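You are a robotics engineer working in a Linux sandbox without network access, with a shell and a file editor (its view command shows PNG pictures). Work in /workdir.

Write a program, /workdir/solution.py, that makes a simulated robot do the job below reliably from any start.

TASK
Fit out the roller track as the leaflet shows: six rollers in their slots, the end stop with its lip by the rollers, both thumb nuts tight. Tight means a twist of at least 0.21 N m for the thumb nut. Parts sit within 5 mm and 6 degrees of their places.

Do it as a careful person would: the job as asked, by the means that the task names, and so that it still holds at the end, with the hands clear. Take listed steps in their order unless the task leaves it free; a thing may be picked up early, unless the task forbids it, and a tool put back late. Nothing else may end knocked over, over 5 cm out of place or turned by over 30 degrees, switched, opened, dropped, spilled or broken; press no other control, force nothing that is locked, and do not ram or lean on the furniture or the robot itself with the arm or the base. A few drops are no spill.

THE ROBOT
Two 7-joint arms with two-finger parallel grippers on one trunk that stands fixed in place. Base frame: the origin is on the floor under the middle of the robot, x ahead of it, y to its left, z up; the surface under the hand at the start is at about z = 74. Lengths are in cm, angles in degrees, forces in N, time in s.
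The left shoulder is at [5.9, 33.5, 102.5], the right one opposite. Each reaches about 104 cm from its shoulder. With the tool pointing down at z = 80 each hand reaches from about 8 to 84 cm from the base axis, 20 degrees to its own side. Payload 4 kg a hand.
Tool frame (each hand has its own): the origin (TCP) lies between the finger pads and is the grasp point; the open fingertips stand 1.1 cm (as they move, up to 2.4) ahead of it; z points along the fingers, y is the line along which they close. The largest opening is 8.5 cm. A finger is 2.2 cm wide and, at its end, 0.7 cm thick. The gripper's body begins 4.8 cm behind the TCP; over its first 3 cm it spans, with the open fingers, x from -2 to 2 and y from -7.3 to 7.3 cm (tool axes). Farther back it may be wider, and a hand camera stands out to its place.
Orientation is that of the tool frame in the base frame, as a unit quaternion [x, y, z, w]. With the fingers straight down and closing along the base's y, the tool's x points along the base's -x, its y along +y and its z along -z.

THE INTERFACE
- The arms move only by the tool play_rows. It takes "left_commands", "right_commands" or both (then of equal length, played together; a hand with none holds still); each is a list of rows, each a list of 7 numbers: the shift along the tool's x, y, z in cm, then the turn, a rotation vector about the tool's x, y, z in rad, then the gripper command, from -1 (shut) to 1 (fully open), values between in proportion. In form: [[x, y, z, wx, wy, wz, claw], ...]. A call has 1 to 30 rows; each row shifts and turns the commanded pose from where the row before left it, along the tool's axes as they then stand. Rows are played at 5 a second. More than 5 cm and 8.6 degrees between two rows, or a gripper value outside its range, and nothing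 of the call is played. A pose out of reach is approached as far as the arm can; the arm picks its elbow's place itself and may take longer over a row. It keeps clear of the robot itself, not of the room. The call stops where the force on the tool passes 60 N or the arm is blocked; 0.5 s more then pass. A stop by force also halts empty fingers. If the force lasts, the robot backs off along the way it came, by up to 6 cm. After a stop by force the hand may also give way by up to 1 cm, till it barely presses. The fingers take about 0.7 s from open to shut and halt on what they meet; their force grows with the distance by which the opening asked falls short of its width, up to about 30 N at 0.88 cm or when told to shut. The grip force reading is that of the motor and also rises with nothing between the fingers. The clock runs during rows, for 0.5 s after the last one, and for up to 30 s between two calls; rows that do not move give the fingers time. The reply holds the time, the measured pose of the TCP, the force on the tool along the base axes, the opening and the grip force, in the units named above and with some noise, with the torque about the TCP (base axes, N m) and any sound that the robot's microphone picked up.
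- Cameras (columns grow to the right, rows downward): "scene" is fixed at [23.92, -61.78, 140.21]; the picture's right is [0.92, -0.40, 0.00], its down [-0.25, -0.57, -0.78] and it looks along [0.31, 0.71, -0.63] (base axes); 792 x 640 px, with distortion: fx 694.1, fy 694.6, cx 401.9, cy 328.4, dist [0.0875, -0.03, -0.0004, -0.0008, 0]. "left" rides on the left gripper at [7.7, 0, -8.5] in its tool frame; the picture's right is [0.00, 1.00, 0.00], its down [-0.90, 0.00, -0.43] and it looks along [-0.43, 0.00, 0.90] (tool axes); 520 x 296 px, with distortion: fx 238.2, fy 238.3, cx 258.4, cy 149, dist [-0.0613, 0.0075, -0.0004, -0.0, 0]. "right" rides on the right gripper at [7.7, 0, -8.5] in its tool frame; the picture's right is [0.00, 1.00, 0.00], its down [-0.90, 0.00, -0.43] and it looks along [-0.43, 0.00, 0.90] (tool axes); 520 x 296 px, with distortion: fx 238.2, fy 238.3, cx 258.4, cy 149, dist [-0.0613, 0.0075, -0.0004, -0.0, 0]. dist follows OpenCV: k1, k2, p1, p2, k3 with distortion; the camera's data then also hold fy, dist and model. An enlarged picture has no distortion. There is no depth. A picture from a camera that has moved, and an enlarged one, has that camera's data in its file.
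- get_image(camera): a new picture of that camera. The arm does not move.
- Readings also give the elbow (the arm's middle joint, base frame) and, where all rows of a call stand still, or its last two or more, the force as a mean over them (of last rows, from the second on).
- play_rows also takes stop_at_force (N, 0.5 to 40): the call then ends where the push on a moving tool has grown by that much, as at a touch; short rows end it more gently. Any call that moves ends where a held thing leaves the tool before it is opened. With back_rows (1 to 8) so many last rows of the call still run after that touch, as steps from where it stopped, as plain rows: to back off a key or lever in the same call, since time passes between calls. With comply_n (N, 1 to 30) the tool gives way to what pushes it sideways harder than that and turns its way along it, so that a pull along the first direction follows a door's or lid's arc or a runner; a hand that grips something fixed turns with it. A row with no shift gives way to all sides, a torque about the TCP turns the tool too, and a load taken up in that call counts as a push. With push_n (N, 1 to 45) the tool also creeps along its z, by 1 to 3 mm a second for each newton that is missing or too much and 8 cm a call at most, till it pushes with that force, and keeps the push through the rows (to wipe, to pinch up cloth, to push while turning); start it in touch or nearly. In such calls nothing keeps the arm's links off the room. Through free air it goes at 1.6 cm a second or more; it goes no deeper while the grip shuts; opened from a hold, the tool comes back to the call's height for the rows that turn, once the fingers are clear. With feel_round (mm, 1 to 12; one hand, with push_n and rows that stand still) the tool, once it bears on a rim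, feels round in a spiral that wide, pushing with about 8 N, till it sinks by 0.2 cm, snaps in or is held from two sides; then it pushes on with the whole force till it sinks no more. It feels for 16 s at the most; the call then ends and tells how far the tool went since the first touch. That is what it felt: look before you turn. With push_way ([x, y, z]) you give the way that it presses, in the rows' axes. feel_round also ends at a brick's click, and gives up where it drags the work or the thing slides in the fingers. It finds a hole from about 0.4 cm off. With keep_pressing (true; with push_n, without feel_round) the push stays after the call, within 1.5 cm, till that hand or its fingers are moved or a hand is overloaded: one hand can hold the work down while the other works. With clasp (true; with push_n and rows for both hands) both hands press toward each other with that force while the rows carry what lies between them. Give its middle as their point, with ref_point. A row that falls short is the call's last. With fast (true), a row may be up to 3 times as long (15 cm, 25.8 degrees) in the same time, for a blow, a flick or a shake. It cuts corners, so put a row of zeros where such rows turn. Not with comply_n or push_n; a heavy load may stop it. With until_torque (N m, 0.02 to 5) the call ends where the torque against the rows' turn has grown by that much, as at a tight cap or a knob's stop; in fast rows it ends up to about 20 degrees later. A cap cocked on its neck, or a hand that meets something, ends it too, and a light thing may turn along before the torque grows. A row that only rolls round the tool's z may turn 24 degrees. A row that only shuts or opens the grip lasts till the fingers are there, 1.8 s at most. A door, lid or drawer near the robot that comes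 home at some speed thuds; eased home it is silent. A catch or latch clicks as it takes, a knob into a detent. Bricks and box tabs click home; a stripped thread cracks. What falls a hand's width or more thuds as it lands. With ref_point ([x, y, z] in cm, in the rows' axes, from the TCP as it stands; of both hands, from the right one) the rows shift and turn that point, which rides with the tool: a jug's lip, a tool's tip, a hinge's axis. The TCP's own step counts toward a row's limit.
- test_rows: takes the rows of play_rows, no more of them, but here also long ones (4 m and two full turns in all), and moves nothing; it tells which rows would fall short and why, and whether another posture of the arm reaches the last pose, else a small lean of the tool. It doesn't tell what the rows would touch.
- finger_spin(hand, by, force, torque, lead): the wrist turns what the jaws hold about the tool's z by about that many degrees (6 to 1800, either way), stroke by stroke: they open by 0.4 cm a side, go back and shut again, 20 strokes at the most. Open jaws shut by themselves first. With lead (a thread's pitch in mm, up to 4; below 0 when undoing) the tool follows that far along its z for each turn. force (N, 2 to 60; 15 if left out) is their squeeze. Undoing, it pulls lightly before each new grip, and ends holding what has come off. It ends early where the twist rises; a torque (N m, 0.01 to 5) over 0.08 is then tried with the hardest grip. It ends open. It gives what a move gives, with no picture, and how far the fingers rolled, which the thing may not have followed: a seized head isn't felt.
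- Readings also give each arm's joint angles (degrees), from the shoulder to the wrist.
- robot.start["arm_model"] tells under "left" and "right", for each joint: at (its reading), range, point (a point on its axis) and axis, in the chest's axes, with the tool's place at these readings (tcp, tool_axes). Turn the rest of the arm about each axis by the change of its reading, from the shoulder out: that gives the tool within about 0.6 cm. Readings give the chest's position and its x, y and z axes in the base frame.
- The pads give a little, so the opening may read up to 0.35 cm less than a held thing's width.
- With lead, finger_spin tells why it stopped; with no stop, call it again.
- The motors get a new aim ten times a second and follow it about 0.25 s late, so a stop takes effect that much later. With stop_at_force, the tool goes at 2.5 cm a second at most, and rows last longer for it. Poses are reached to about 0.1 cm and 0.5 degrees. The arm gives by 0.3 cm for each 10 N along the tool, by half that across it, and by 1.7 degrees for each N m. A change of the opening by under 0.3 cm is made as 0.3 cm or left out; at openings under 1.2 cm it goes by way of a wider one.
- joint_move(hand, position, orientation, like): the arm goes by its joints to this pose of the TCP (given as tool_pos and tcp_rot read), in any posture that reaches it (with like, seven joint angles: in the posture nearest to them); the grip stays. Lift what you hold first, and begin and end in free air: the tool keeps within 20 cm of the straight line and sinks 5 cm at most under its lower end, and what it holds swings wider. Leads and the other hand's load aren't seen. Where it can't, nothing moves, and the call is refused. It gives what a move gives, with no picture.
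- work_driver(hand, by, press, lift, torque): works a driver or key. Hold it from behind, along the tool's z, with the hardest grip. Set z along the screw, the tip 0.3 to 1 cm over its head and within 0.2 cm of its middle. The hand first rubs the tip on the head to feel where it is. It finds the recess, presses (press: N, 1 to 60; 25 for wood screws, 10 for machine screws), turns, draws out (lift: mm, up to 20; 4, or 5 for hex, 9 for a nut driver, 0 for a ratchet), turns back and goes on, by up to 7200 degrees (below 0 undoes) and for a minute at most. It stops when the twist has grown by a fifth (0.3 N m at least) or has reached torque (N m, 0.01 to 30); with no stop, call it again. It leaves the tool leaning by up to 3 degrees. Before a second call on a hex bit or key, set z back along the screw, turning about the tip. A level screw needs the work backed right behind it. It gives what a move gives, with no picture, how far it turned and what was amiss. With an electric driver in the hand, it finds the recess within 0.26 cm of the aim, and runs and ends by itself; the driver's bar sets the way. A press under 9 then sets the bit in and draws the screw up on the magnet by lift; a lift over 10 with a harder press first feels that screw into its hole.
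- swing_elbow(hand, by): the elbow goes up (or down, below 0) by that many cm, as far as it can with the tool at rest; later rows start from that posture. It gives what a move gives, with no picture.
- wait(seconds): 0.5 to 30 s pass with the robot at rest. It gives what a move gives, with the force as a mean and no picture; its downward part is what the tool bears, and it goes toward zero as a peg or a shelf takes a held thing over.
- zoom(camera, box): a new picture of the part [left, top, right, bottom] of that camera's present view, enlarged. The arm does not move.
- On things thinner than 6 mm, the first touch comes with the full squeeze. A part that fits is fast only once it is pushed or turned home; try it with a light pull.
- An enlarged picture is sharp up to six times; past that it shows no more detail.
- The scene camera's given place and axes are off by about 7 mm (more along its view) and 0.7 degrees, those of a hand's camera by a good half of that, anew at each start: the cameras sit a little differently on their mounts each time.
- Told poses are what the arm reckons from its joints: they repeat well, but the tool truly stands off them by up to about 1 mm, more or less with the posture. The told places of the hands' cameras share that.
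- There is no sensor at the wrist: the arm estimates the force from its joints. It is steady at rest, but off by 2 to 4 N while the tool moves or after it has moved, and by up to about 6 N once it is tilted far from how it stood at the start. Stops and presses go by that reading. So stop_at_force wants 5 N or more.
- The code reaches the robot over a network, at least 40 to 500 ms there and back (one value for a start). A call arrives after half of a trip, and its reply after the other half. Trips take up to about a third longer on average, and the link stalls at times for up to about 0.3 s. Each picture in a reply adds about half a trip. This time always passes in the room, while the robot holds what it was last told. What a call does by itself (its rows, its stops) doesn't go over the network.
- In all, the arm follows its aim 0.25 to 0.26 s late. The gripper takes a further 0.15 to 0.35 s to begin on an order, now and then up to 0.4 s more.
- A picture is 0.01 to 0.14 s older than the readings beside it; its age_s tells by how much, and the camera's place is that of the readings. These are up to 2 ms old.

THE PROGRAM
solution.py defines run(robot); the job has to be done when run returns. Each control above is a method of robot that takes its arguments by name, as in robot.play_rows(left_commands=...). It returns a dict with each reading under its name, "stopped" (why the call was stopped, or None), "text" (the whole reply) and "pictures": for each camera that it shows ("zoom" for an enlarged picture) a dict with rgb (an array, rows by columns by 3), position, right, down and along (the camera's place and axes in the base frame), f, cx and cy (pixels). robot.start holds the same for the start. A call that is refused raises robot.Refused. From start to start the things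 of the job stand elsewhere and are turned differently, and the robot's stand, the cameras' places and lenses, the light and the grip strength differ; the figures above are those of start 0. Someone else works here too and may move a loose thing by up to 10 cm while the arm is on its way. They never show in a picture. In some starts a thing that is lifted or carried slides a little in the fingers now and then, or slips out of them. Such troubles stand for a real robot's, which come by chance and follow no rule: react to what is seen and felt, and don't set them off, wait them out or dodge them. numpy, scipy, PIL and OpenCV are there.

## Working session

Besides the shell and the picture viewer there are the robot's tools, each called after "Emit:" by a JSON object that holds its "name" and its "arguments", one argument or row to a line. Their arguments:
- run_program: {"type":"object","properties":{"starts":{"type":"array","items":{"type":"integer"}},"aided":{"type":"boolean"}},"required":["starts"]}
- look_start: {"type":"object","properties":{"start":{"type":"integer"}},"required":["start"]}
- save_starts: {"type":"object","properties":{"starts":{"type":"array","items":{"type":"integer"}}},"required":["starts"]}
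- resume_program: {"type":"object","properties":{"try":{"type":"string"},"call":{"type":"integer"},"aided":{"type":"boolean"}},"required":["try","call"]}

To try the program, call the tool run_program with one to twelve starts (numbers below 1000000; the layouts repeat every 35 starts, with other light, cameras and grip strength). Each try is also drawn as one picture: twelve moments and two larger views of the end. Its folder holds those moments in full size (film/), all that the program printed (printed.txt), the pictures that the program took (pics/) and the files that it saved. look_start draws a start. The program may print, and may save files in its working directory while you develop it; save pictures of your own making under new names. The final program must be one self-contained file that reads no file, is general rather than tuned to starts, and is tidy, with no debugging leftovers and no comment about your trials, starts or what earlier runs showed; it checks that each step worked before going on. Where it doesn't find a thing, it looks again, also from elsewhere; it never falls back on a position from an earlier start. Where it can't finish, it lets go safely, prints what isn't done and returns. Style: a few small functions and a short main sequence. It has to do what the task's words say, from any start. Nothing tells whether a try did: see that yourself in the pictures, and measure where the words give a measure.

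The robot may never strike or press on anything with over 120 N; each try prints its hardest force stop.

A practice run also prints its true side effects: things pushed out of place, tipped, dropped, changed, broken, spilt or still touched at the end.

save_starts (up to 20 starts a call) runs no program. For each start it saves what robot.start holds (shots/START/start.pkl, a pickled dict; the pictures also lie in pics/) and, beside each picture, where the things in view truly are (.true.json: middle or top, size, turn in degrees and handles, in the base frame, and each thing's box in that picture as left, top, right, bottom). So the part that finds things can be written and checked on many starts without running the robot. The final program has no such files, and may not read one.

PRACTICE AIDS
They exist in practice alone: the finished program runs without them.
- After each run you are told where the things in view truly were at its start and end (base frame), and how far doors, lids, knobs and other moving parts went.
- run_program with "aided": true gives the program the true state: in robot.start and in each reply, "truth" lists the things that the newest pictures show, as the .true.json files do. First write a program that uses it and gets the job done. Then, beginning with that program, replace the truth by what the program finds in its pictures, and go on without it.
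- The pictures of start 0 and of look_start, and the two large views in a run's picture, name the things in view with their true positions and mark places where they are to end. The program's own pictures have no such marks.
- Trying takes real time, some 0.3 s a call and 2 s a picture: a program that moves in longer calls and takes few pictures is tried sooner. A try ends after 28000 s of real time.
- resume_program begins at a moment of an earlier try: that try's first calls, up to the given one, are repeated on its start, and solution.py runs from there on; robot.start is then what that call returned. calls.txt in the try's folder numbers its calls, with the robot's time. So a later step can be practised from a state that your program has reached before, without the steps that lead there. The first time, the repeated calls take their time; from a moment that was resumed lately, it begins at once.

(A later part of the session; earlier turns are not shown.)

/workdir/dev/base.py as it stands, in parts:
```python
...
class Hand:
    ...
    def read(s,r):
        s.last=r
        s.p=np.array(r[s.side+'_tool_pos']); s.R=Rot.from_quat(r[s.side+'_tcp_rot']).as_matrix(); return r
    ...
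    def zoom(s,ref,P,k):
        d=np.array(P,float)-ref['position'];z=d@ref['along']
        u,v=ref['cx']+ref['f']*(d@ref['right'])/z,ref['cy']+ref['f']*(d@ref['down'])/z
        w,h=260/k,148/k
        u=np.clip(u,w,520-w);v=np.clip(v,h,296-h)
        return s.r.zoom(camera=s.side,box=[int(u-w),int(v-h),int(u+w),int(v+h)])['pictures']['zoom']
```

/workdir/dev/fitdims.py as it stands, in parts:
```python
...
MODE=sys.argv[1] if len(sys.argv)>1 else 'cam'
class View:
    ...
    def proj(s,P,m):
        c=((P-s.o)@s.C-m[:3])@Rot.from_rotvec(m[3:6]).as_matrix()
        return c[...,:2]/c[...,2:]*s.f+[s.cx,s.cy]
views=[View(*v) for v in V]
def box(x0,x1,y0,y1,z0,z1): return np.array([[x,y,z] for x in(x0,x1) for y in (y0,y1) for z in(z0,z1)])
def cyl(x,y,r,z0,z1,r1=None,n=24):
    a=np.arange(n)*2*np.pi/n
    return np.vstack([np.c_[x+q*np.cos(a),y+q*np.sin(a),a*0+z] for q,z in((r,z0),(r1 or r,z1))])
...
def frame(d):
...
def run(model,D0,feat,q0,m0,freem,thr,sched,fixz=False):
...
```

View /workdir/dev/a.png

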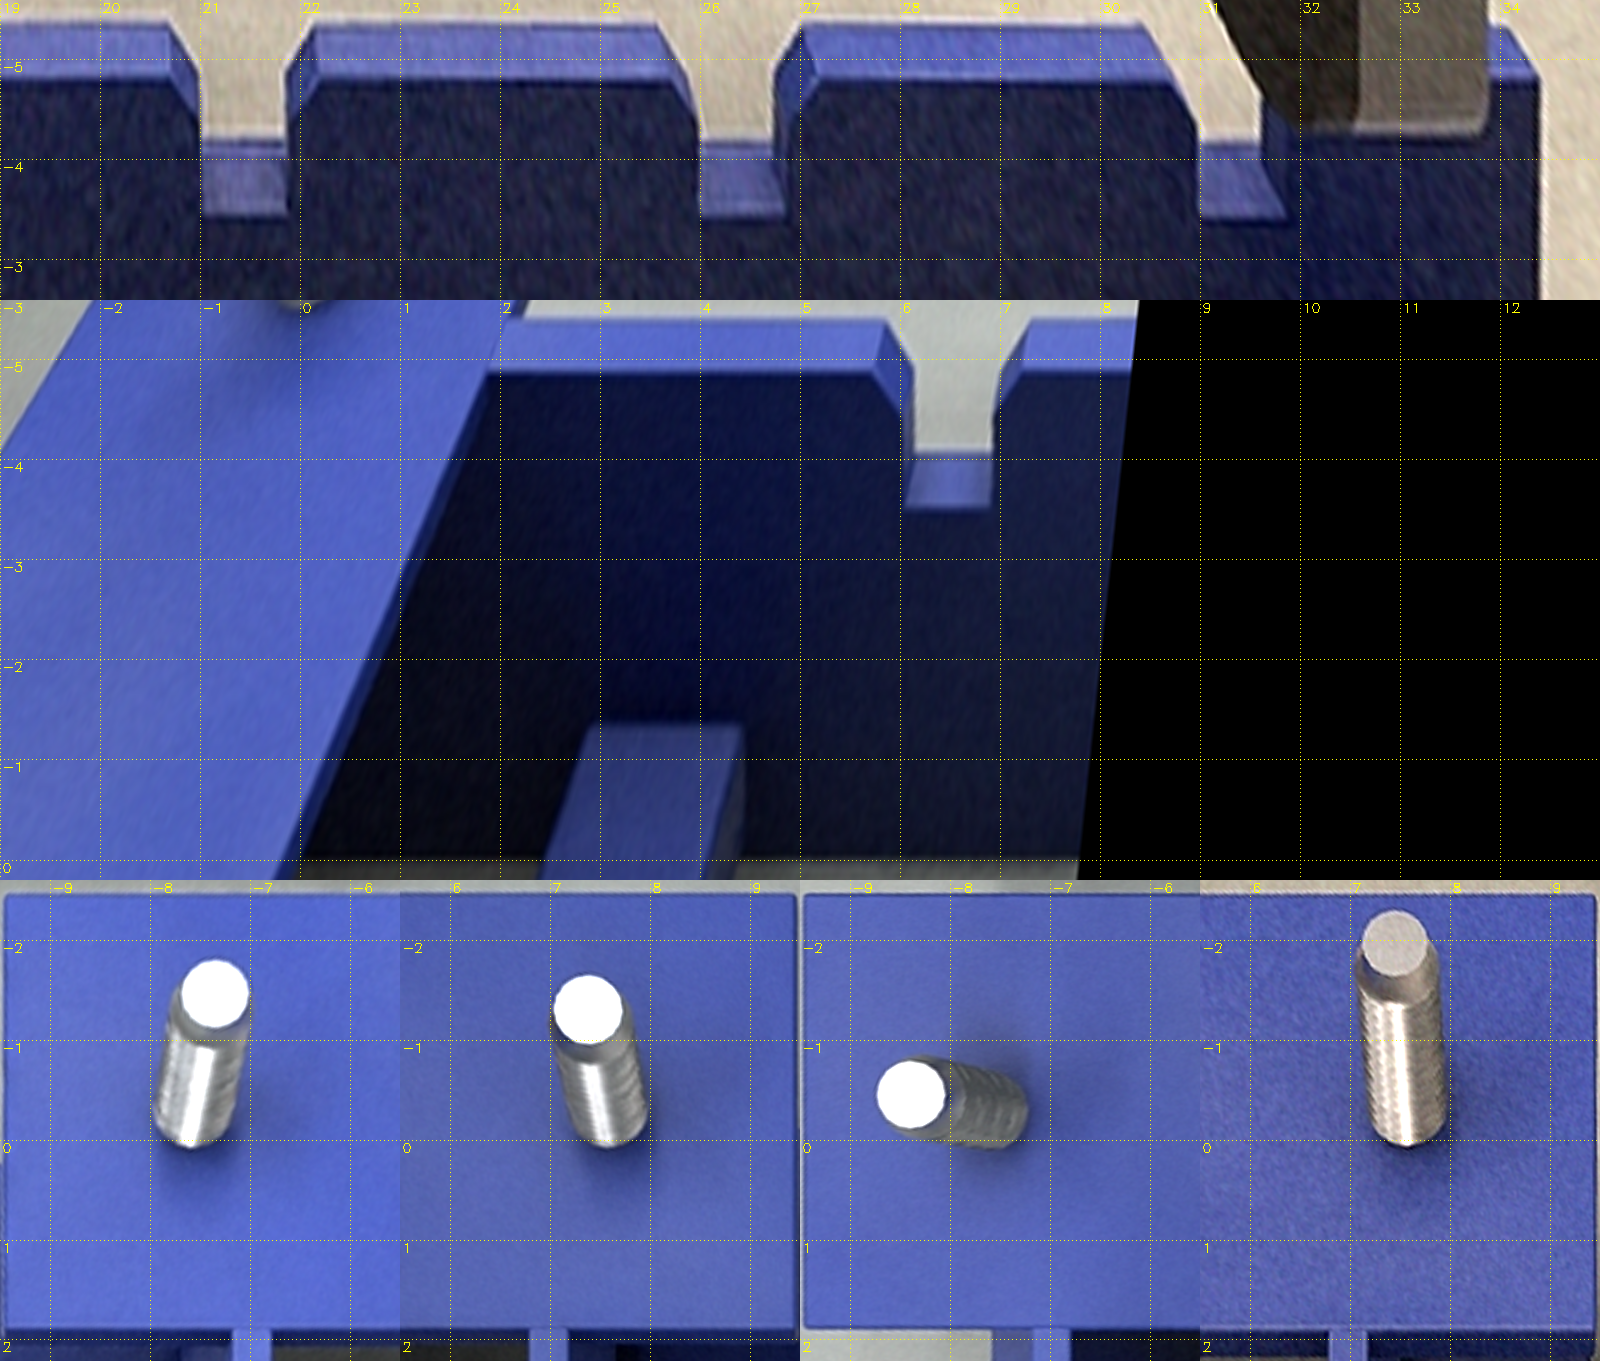

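```bash
cd /workdir; cat > dev/fit2.py <<'E'
import sys; MODE=sys.argv[1]; 
from fitdims import *
D=dict(px=9.5,py0=-2.2,py1=2.2,pz0=4.6,pz1=5.0,ri=6.8,ro=7.2,y0=-2.2,y1=34.8,H=5.0,fo=9.5,ft=.3,s0=6.8,sp=5.0,sw=.425,sc=.725,sz=3.6,cz=4.55,b0=3.2,b1=4.8,b2=33.0,b3=34.6,bz0=.0,bz=1.4)
def fr(d):
    d=dict(d);d['py0']=d['y0']=-d['py1'];d['pz1']=d['H'];d['bz0']=0;return frame(d)
x=run(fr,D,lambda im:im[...,2]-im[...,0],[60,-8.75,0,74],[.49,.29,.25,-.004,-.003,.009,-.25,-.49,-.03,-.0016,.005,.0034],True,5,[(3,100),(2,10),(1.5,5),(1,5),(1,5)])
np.save(f'dev/x_{MODE}.npy',x)
if MODE=='tool':
    m=x[4:16]
    def studs(d):
        g=type('g',(),d);return [cyl(s*g.sx,0,g.r,5,g.z1) for s in(1,-1)]+[cyl(s*g.sx,0,g.r,g.z1,g.z2,g.r2) for s in(1,-1)]
    run(studs,dict(sx=7.6,r=.4,z1=6.6,z2=7.0,r2=.3),lambda im:im[...,0]-im[...,2],x[:4],m,False,8,[(3,5),(2,2),(1,1),(1,1)],True)
    def stop(d):
        g=type('g',(),d);return [box(-g.w,g.w,-g.l,g.l,0,g.t),box(g.a,g.b,-g.ll,g.ll,0,g.h)]
    run(stop,dict(w=2,l=9.5,t=.3,a=-1.95,b=-1.55,ll=4,h=5),lambda im:im[...,0]-im[...,2],[75.1,16.8,np.radians(13),74],m,False,15,[(4,5),(3,2),(1,1),(1,1)],True)
    def nut(d): return [cyl(0,0,d['r'],0,d['h'])]
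    run(nut,dict(r=1.48,h=1.6),lambda im:-im[...,1],[58,11.9,0,74],m,False,8,[(4,5),(3,2),(1,1),(1,1)],True)
E
(python3 dev/fit2.py tool > dev/t.txt &  python3 dev/fit2.py cam; wait; cat dev/t.txt) | grep -v '^[2-7] \|^1.5'
```

```text
1 7479 med 0.297
1 7445 med 0.292
q [59.777 -8.705 -0.011 73.881] -0.6425297314490938 
L [0.607 0.3   0.087] [-0.272 -0.504  1.021] R [-0.225 -0.483 -0.127] [-0.094  0.143  0.769]
{'px': 9.518, 'py0': -2.2, 'py1': 2.201, 'pz0': 4.675, 'pz1': 5.0, 'ri': 6.825, 'ro': 7.197, 'y0': -2.2, 'y1': 34.893, 'H': 4.91, 'fo': 9.518, 'ft': 0.185, 's0': 6.871, 'sp': 5.016, 'sw': 0.443, 'sc': 0.774, 'sz': 3.593, 'cz': 4.409, 'b0': 3.27, 'b1': 4.712, 'b2': 33.278, 'b3': 34.559, 'bz0': 0.0, 'bz': 1.555}
1 7598 med 0.236
1 7592 med 0.233
q [59.993 -8.725 -0.001 73.976] -0.04136253367043543 
L [0.508 0.286 0.259] [-0.238 -0.199  0.513] R [-0.251 -0.459 -0.03 ] [-0.032  0.308  0.196]
{'px': 9.452, 'py0': -2.2, 'py1': 2.184, 'pz0': 4.592, 'pz1': 5.0, 'ri': 6.787, 'ro': 7.151, 'y0': -2.2, 'y1': 34.659, 'H': 4.901, 'fo': 9.459, 'ft': 0.169, 's0': 6.77, 'sp': 4.982, 'sw': 0.465, 'sc': 0.791, 'sz': 3.594, 'cz': 4.449, 'b0': 3.212, 'b1': 4.648, 'b2': 33.078, 'b3': 34.427, 'bz0': 0.0, 'bz': 1.412}
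1 925 med 0.322
1 923 med 0.322
q [59.999 -8.728 -0.    73.976] -0.009516208806201373 
L [0.508 0.286 0.259] [-0.238 -0.199  0.513] R [-0.251 -0.459 -0.03 ] [-0.032  0.308  0.196]
{'sx': 7.572, 'r': 0.405, 'z1': 6.486, 'z2': 6.666, 'r2': 0.338}
1 822 med 0.225
1 823 med 0.216
q [75.054 16.705  0.219 74.   ] 12.533100411160278 
L [0.508 0.286 0.259] [-0.238 -0.199  0.513] R [-0.251 -0.459 -0.03 ] [-0.032  0.308  0.196]
{'w': 1.937, 'l': 9.416, 't': 0.33, 'a': -1.98, 'b': -1.539, 'll': 3.572, 'h': 4.791}
1 324 med 0.373
1 323 med 0.382
q [57.987 11.908  0.185 74.   ] 10.586819816919995 
L [0.508 0.286 0.259] [-0.238 -0.199  0.513] R [-0.251 -0.459 -0.03 ] [-0.032  0.308  0.196]
{'r': 1.435, 'h': 1.582}
```

```bash
cd /workdir; python3 - <<'E'
s=open('dev/fitdims.py').read()
s=s.replace("""        if MODE=='tool':
            s.o=p+s.C@np.array([[0,1,0],[-.9027,0,-.4303],[-.4303,0,.9027]])@np.array([7.7,0,-8.5])""","""        al={'tool':0,'cam':1}[MODE] if MODE in('tool','cam') else float(MODE)
        s.o=al*s.o+(1-al)*(p+s.C@np.array([[0,1,0],[-.9027,0,-.4303],[-.4303,0,.9027]])@np.array([7.7,0,-8.5]))""")
open('dev/fitdims.py','w').write(s)
E
(python3 dev/fit2.py -0.3 > dev/t.txt &  python3 dev/fit2.py 0.3; wait; cat dev/t.txt) | grep -v '^[2-7] \|^1.5'; python3 - <<'E'
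import cv2
a=[cv2.imread(f'/workdir/dev/o{i:02d}.png') for i in (8,35)]
cv2.imwrite('/workdir/dev/a.png',cv2.hconcat([x[:590] for x in a]))
E
```

```text
1 7620 med 0.254
1 7624 med 0.255
q [59.942 -8.724 -0.003 73.949] -0.1693421314424576 
L [0.526 0.313 0.201] [-0.204 -0.25   0.628] R [-0.229 -0.469 -0.068] [-0.054  0.246  0.314]
{'px': 9.474, 'py0': -2.2, 'py1': 2.187, 'pz0': 4.609, 'pz1': 5.0, 'ri': 6.801, 'ro': 7.167, 'y0': -2.2, 'y1': 34.749, 'H': 4.906, 'fo': 9.482, 'ft': 0.157, 's0': 6.796, 'sp': 4.994, 'sw': 0.463, 'sc': 0.79, 'sz': 3.587, 'cz': 4.434, 'b0': 3.246, 'b1': 4.674, 'b2': 33.136, 'b3': 34.476, 'bz0': 0.0, 'bz': 1.465}
1 7590 med 0.254
1 7561 med 0.253
q [60.036 -8.727  0.001 73.988] 0.04354129562468935 
L [0.472 0.229 0.323] [-0.311 -0.133  0.453] R [-0.281 -0.479  0.015] [-0.06   0.378  0.129]
{'px': 9.435, 'py0': -2.2, 'py1': 2.179, 'pz0': 4.572, 'pz1': 5.0, 'ri': 6.777, 'ro': 7.139, 'y0': -2.2, 'y1': 34.566, 'H': 4.898, 'fo': 9.436, 'ft': 0.179, 's0': 6.75, 'sp': 4.971, 'sw': 0.47, 'sc': 0.802, 'sz': 3.647, 'cz': 4.482, 'b0': 3.202, 'b1': 4.584, 'b2': 33.029, 'b3': 34.351, 'bz0': 0.0, 'bz': 1.403}
```

View /workdir/dev/a.png

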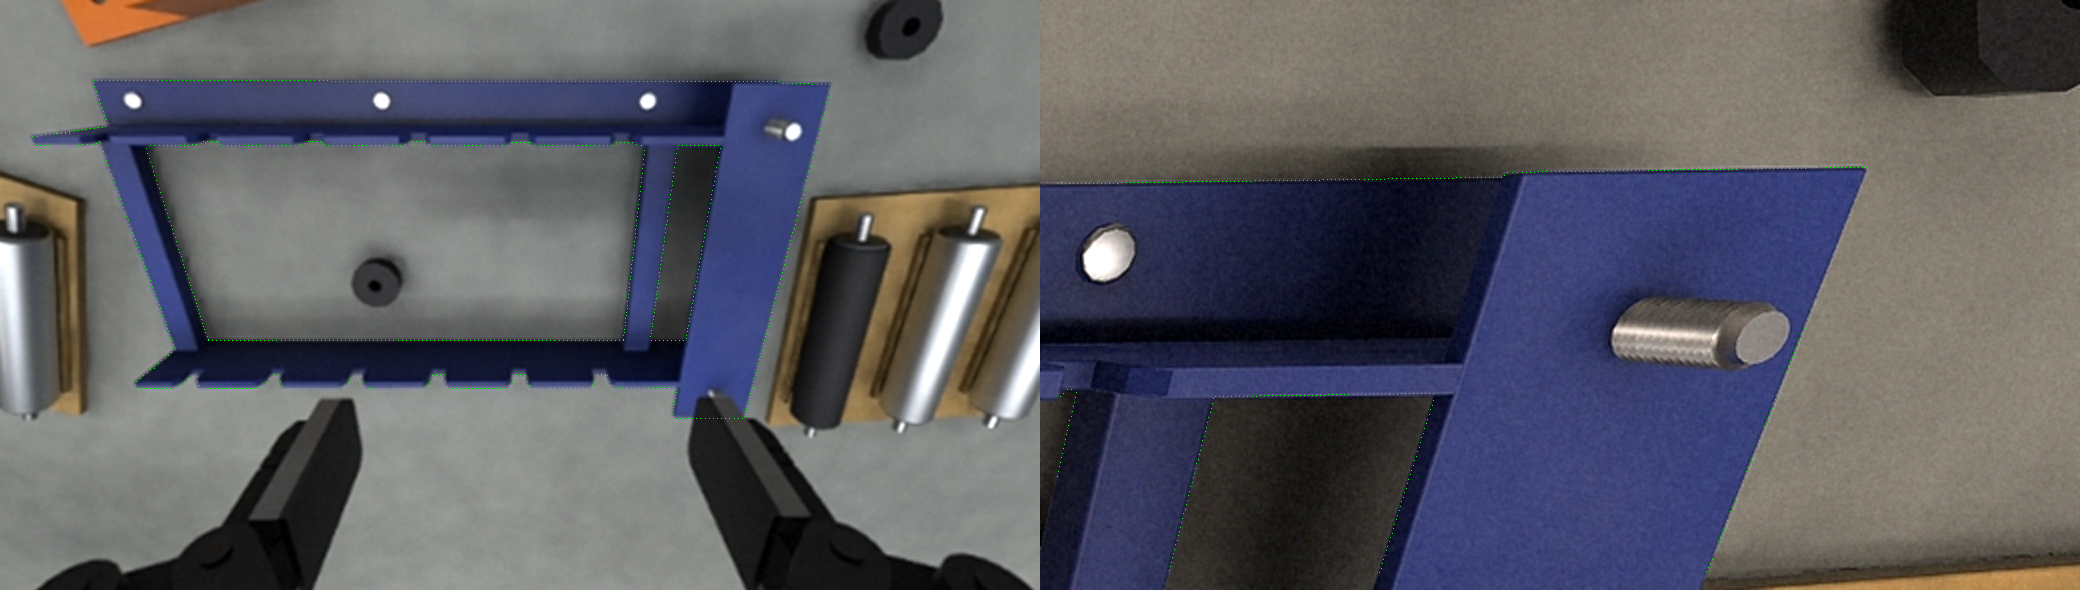

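```bash
cd /workdir
cat > dev/layouts.py <<'E'
import pickle,numpy as np,cv2,json
import fitdims as F
from fitdims import *
F.MODE='tool'
D=dict(px=9.5,py0=-2.2,py1=2.2,pz0=4.6,pz1=4.9,ri=6.8,ro=7.2,y0=-2.2,y1=34.8,H=4.9,fo=9.5,ft=.2,s0=6.8,sp=5.0,sw=.45,sc=.78,sz=3.6,cz=4.45,b0=3.2,b1=4.7,b2=33.1,b3=34.6,bz0=.0,bz=1.4)
pts=[(x,y,4.9,1) for x in np.arange(-9,9.1,1) for y in(-1.5,0,1.5)]+[(x,y,4.9,1) for x in(-7,7) for y in np.arange(2,34.5,.5)]+[(x,y,0,1) for x in(-8.5,8.5) for y in np.arange(-2,34.5,1)]+[(x,y,1.4,1) for y in(4,33.8) for x in np.arange(-6,6.1,.5)]+[(x,y,0,-1) for x in(-11.5,11.5,-3,3) for y in np.arange(8,30,1)]+[(x,y,z,-1) for y,z in((-3.2,4.9),(36.5,1.4)) for x in np.arange(-6,6.1,.5)]
pts=np.array(pts)
out={}
for s in range(35):
    d=pickle.load(open(f'shots/{s}/start.pkl','rb'))
    vs=[View(h,np.array(d[h+'_tool_pos']),None,d['pictures'][h]) for h in('left','right')]
    X,Y,A=np.meshgrid(np.arange(50,76,.5),np.arange(-25,5,.5),np.radians(np.arange(-12,12.1,1.5)),indexing='ij')
    sc=0
    for v in vs:
        b=((v.im[...,2]-v.im[...,0])/(v.im.sum(2)+30)>.1).astype('f4');b=cv2.GaussianBlur(b,(0,0),1)
        for x,y,z,w in pts[::2]:
            P=np.stack([X+x*np.cos(A)-y*np.sin(A),Y+x*np.sin(A)+y*np.cos(A),X*0+74+z],-1).reshape(X.shape[0],-1,3)
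            uv=v.proj(P,np.zeros(6)).astype('f4');sc=sc+w*cv2.remap(b,uv[...,0],uv[...,1],cv2.INTER_LINEAR)
    k=sc.argmax();q=(X.flat[k],Y.flat[k],np.degrees(A.flat[k]));out[s]=q
    R=Rot.from_euler('z',q[2],degrees=True).as_matrix()[:2,:2];w=lambda x,y:R@[x,y]+q[:2]
    dl=lambda p:np.hypot(p[0]-6,p[1]-33.5);dr=lambda p:np.hypot(p[0]-6,p[1]+33.5)
    T={}
    for c in ['scene','left','right']:
        for t in json.load(open(f'shots/{s}/pics/000_{c}.true.json'))['things']: T[(t['name'],tuple(t['centre']))]=t
    loc=lambda c:(R.T@(np.array(c[:2])-q[:2])).round(0)
    print(s,np.round(q,1),'farstud R%.0f plate L%.0f R%.0f'%(dr(w(7.6,0)),dl(w(0,0)),dr(w(0,0))),'slot3 R%.0f slot4 L%.0f'%(dr(w(0,21.8)),dl(w(0,16.8))),*[f"{n[:3]} L{dl(c):.0f} R{dr(c):.0f} {loc(c)}" for n,c in sorted(T) if n in('end stop','thumb nut')])
json.dump(out,open('dev/frames.json','w'))
E
python3 dev/layouts.py
```

```text
0 [59.5 -9.   1.5] farstud R66 plate L68 R59 slot3 R70 slot4 L59 end L71 R85 [16. 25.] thu L56 R69 [-1. 21.] thu L83 R68 [12. -8.]
1 [59.5 -9.5  0. ] farstud R66 plate L69 R59 slot3 R70 slot4 L60 end L73 R84 [16. 22.] thu L78 R76 [16.  7.] thu L83 R74 [17. -1.]
2 [59.5 -8.5  0. ] farstud R66 plate L68 R59 slot3 R71 slot4 L59 end L69 R91 [15. 35.] thu L81 R74 [16.  1.] thu L75 R82 [17. 17.]
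3 [59.  -8.5  0. ] farstud R66 plate L68 R59 slot3 R71 slot4 L59 end L71 R89 [17. 31.] thu L74 R79 [15. 14.] thu L79 R77 [17.  7.]
4 [59.5 -9.   0. ] farstud R66 plate L68 R59 slot3 R71 slot4 L59 end L70 R87 [15. 29.] thu L79 R70 [12. -1.] thu L78 R77 [16.  8.]
5 [64.5 -8.5  0. ] farstud R71 plate L72 R64 slot3 R75 slot4 L64 end L75 R91 [15. 28.] thu L67 R66 [-1.  7.] thu L63 R77 [ 2. 23.]
6 [59.  1.  0.] farstud R70 plate L62 R63 slot3 R77 slot4 L55 end L68 R101 [15. 40.] thu L75 R71 [12. -5.] thu L72 R84 [17. 13.]
7 [ 59.5 -19.5   0. ] farstud R63 plate L75 R55 slot3 R64 slot4 L65 end L74 R80 [16. 27.] thu L80 R69 [12.  8.] thu L84 R68 [12.  0.]
8 [59.  -9.  -1.5] farstud R65 plate L68 R58 slot3 R71 slot4 L59 end L70 R87 [15. 29.] thu L72 R73 [11.  9.] thu L79 R76 [17.  7.]
9 [59.5 -8.5  0. ] farstud R66 plate L68 R59 slot3 R71 slot4 L59 end L70 R89 [15. 31.] thu L65 R66 [3. 9.] thu L80 R76 [17.  4.]
10 [59. -9.  0.] farstud R65 plate L68 R58 slot3 R70 slot4 L59 end L60 R73 [ 3. 22.] thu L67 R66 [4. 8.] thu L73 R72 [11.  8.]
11 [ 64.5 -14.5   0. ] farstud R69 plate L76 R62 slot3 R71 slot4 L66 end L78 R86 [16. 25.] thu L84 R65 [ 5. -6.] thu L87 R80 [18.  5.]
12 [ 59. -13.   0.] farstud R64 plate L71 R57 slot3 R68 slot4 L61 end L73 R87 [18. 30.] thu L66 R61 [0. 8.] thu L77 R75 [16. 11.]
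13 [ 64.5 -18.5   0. ] farstud R68 plate L78 R60 slot3 R69 slot4 L68 end L79 R85 [16. 26.] thu L71 R67 [ 2. 14.] thu L88 R76 [15.  3.]
14 [ 64.  -13.5   0. ] farstud R69 plate L75 R61 slot3 R71 slot4 L65 end L70 R94 [12. 43.] thu L71 R68 [ 3. 10.] thu L85 R76 [15.  3.]
15 [60. -4.  0.] farstud R68 plate L66 R62 slot3 R74 slot4 L58 end L69 R93 [14. 33.] thu L75 R78 [15.  8.] thu L72 R83 [15. 16.]
16 [59. -9.  0.] farstud R65 plate L68 R58 slot3 R70 slot4 L59 end L70 R87 [16. 29.] thu L61 R70 [ 2. 18.] thu L77 R76 [16.  8.]
17 [59.5 -9.   0. ] farstud R66 plate L68 R59 slot3 R71 slot4 L59 end L71 R84 [16. 24.] thu L62 R68 [ 2. 15.] thu L83 R69 [13. -6.]
18 [59.   0.5  0. ] farstud R69 plate L62 R63 slot3 R77 slot4 L55 end L69 R97 [16. 34.] thu L59 R76 [ 4. 16.] thu L75 R82 [17.  8.]
19 [ 60.  -14.    1.5] farstud R65 plate L72 R57 slot3 R68 slot4 L62 end L62 R69 [ 2. 21.] thu L80 R73 [15.  6.] thu L76 R80 [17. 18.]
20 [ 64.5 -19.    1.5] farstud R68 plate L79 R60 slot3 R68 slot4 L68 end L75 R86 [15. 32.] thu L70 R63 [-1. 12.] thu L82 R80 [15. 17.]
21 [ 59.5 -18.5   0. ] farstud R63 plate L75 R56 slot3 R65 slot4 L64 end L74 R79 [15. 24.] thu L65 R58 [-2. 12.] thu L82 R70 [14.  4.]
22 [59.5 -4.   0. ] farstud R68 plate L65 R61 slot3 R74 slot4 L57 end L70 R90 [16. 28.] thu L63 R69 [ 3. 10.] thu L72 R77 [13.  9.]
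23 [ 64.  -13.5  -1.5] farstud R69 plate L75 R61 slot3 R72 slot4 L66 end L70 R91 [10. 39.] thu L93 R73 [ 15. -11.] thu L80 R84 [16. 19.]
24 [69.5 -9.   0. ] farstud R75 plate L76 R68 slot3 R79 slot4 L69 end L80 R95 [15. 29.] thu L69 R76 [ 0. 17.] thu L69 R81 [ 2. 23.]
25 [ 59. -14.   0.] farstud R64 plate L71 R56 slot3 R67 slot4 L61 end L71 R83 [15. 27.] thu L77 R72 [13.  9.] thu L86 R71 [16. -4.]
26 [59.5 -8.5  0. ] farstud R66 plate L68 R59 slot3 R71 slot4 L59 end L71 R87 [16. 27.] thu L60 R69 [ 1. 18.] thu L79 R72 [14.  0.]
27 [59. -4.  0.] farstud R67 plate L65 R61 slot3 R74 slot4 L57 end L66 R94 [13. 37.] thu L59 R65 [-1.  9.] thu L57 R71 [ 1. 18.]
28 [ 64.5 -14.5   0. ] farstud R69 plate L76 R62 slot3 R71 slot4 L66 end L75 R87 [14. 30.] thu L73 R69 [ 4. 10.] thu L83 R83 [17. 14.]
29 [59.5 -9.   0. ] farstud R66 plate L68 R59 slot3 R71 slot4 L59 end L71 R86 [16. 28.] thu L82 R62 [  7. -12.] thu L82 R76 [18.  2.]
30 [59.5 -9.   0. ] farstud R66 plate L68 R59 slot3 R71 slot4 L59 end L69 R88 [14. 32.] thu L58 R67 [-1. 17.] thu L78 R75 [15.  6.]
31 [ 64.5 -13.5  -1.5] farstud R69 plate L75 R62 slot3 R72 slot4 L66 end L78 R86 [15. 23.] thu L67 R73 [ 2. 20.] thu L85 R67 [ 8. -7.]
32 [59.5 -9.   0. ] farstud R66 plate L68 R59 slot3 R71 slot4 L59 end L72 R83 [16. 22.] thu L84 R69 [14. -7.] thu L79 R78 [18.  7.]
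33 [59.5 -9.5  0. ] farstud R66 plate L69 R59 slot3 R70 slot4 L60 end L68 R87 [14. 31.] thu L60 R72 [ 3. 21.] thu L76 R74 [14.  7.]
34 [59.  -9.5 -1.5] farstud R65 plate L68 R58 slot3 R70 slot4 L60 end L57 R71 [-0. 23.] thu L78 R74 [15.  5.] thu L84 R72 [16. -4.]
```

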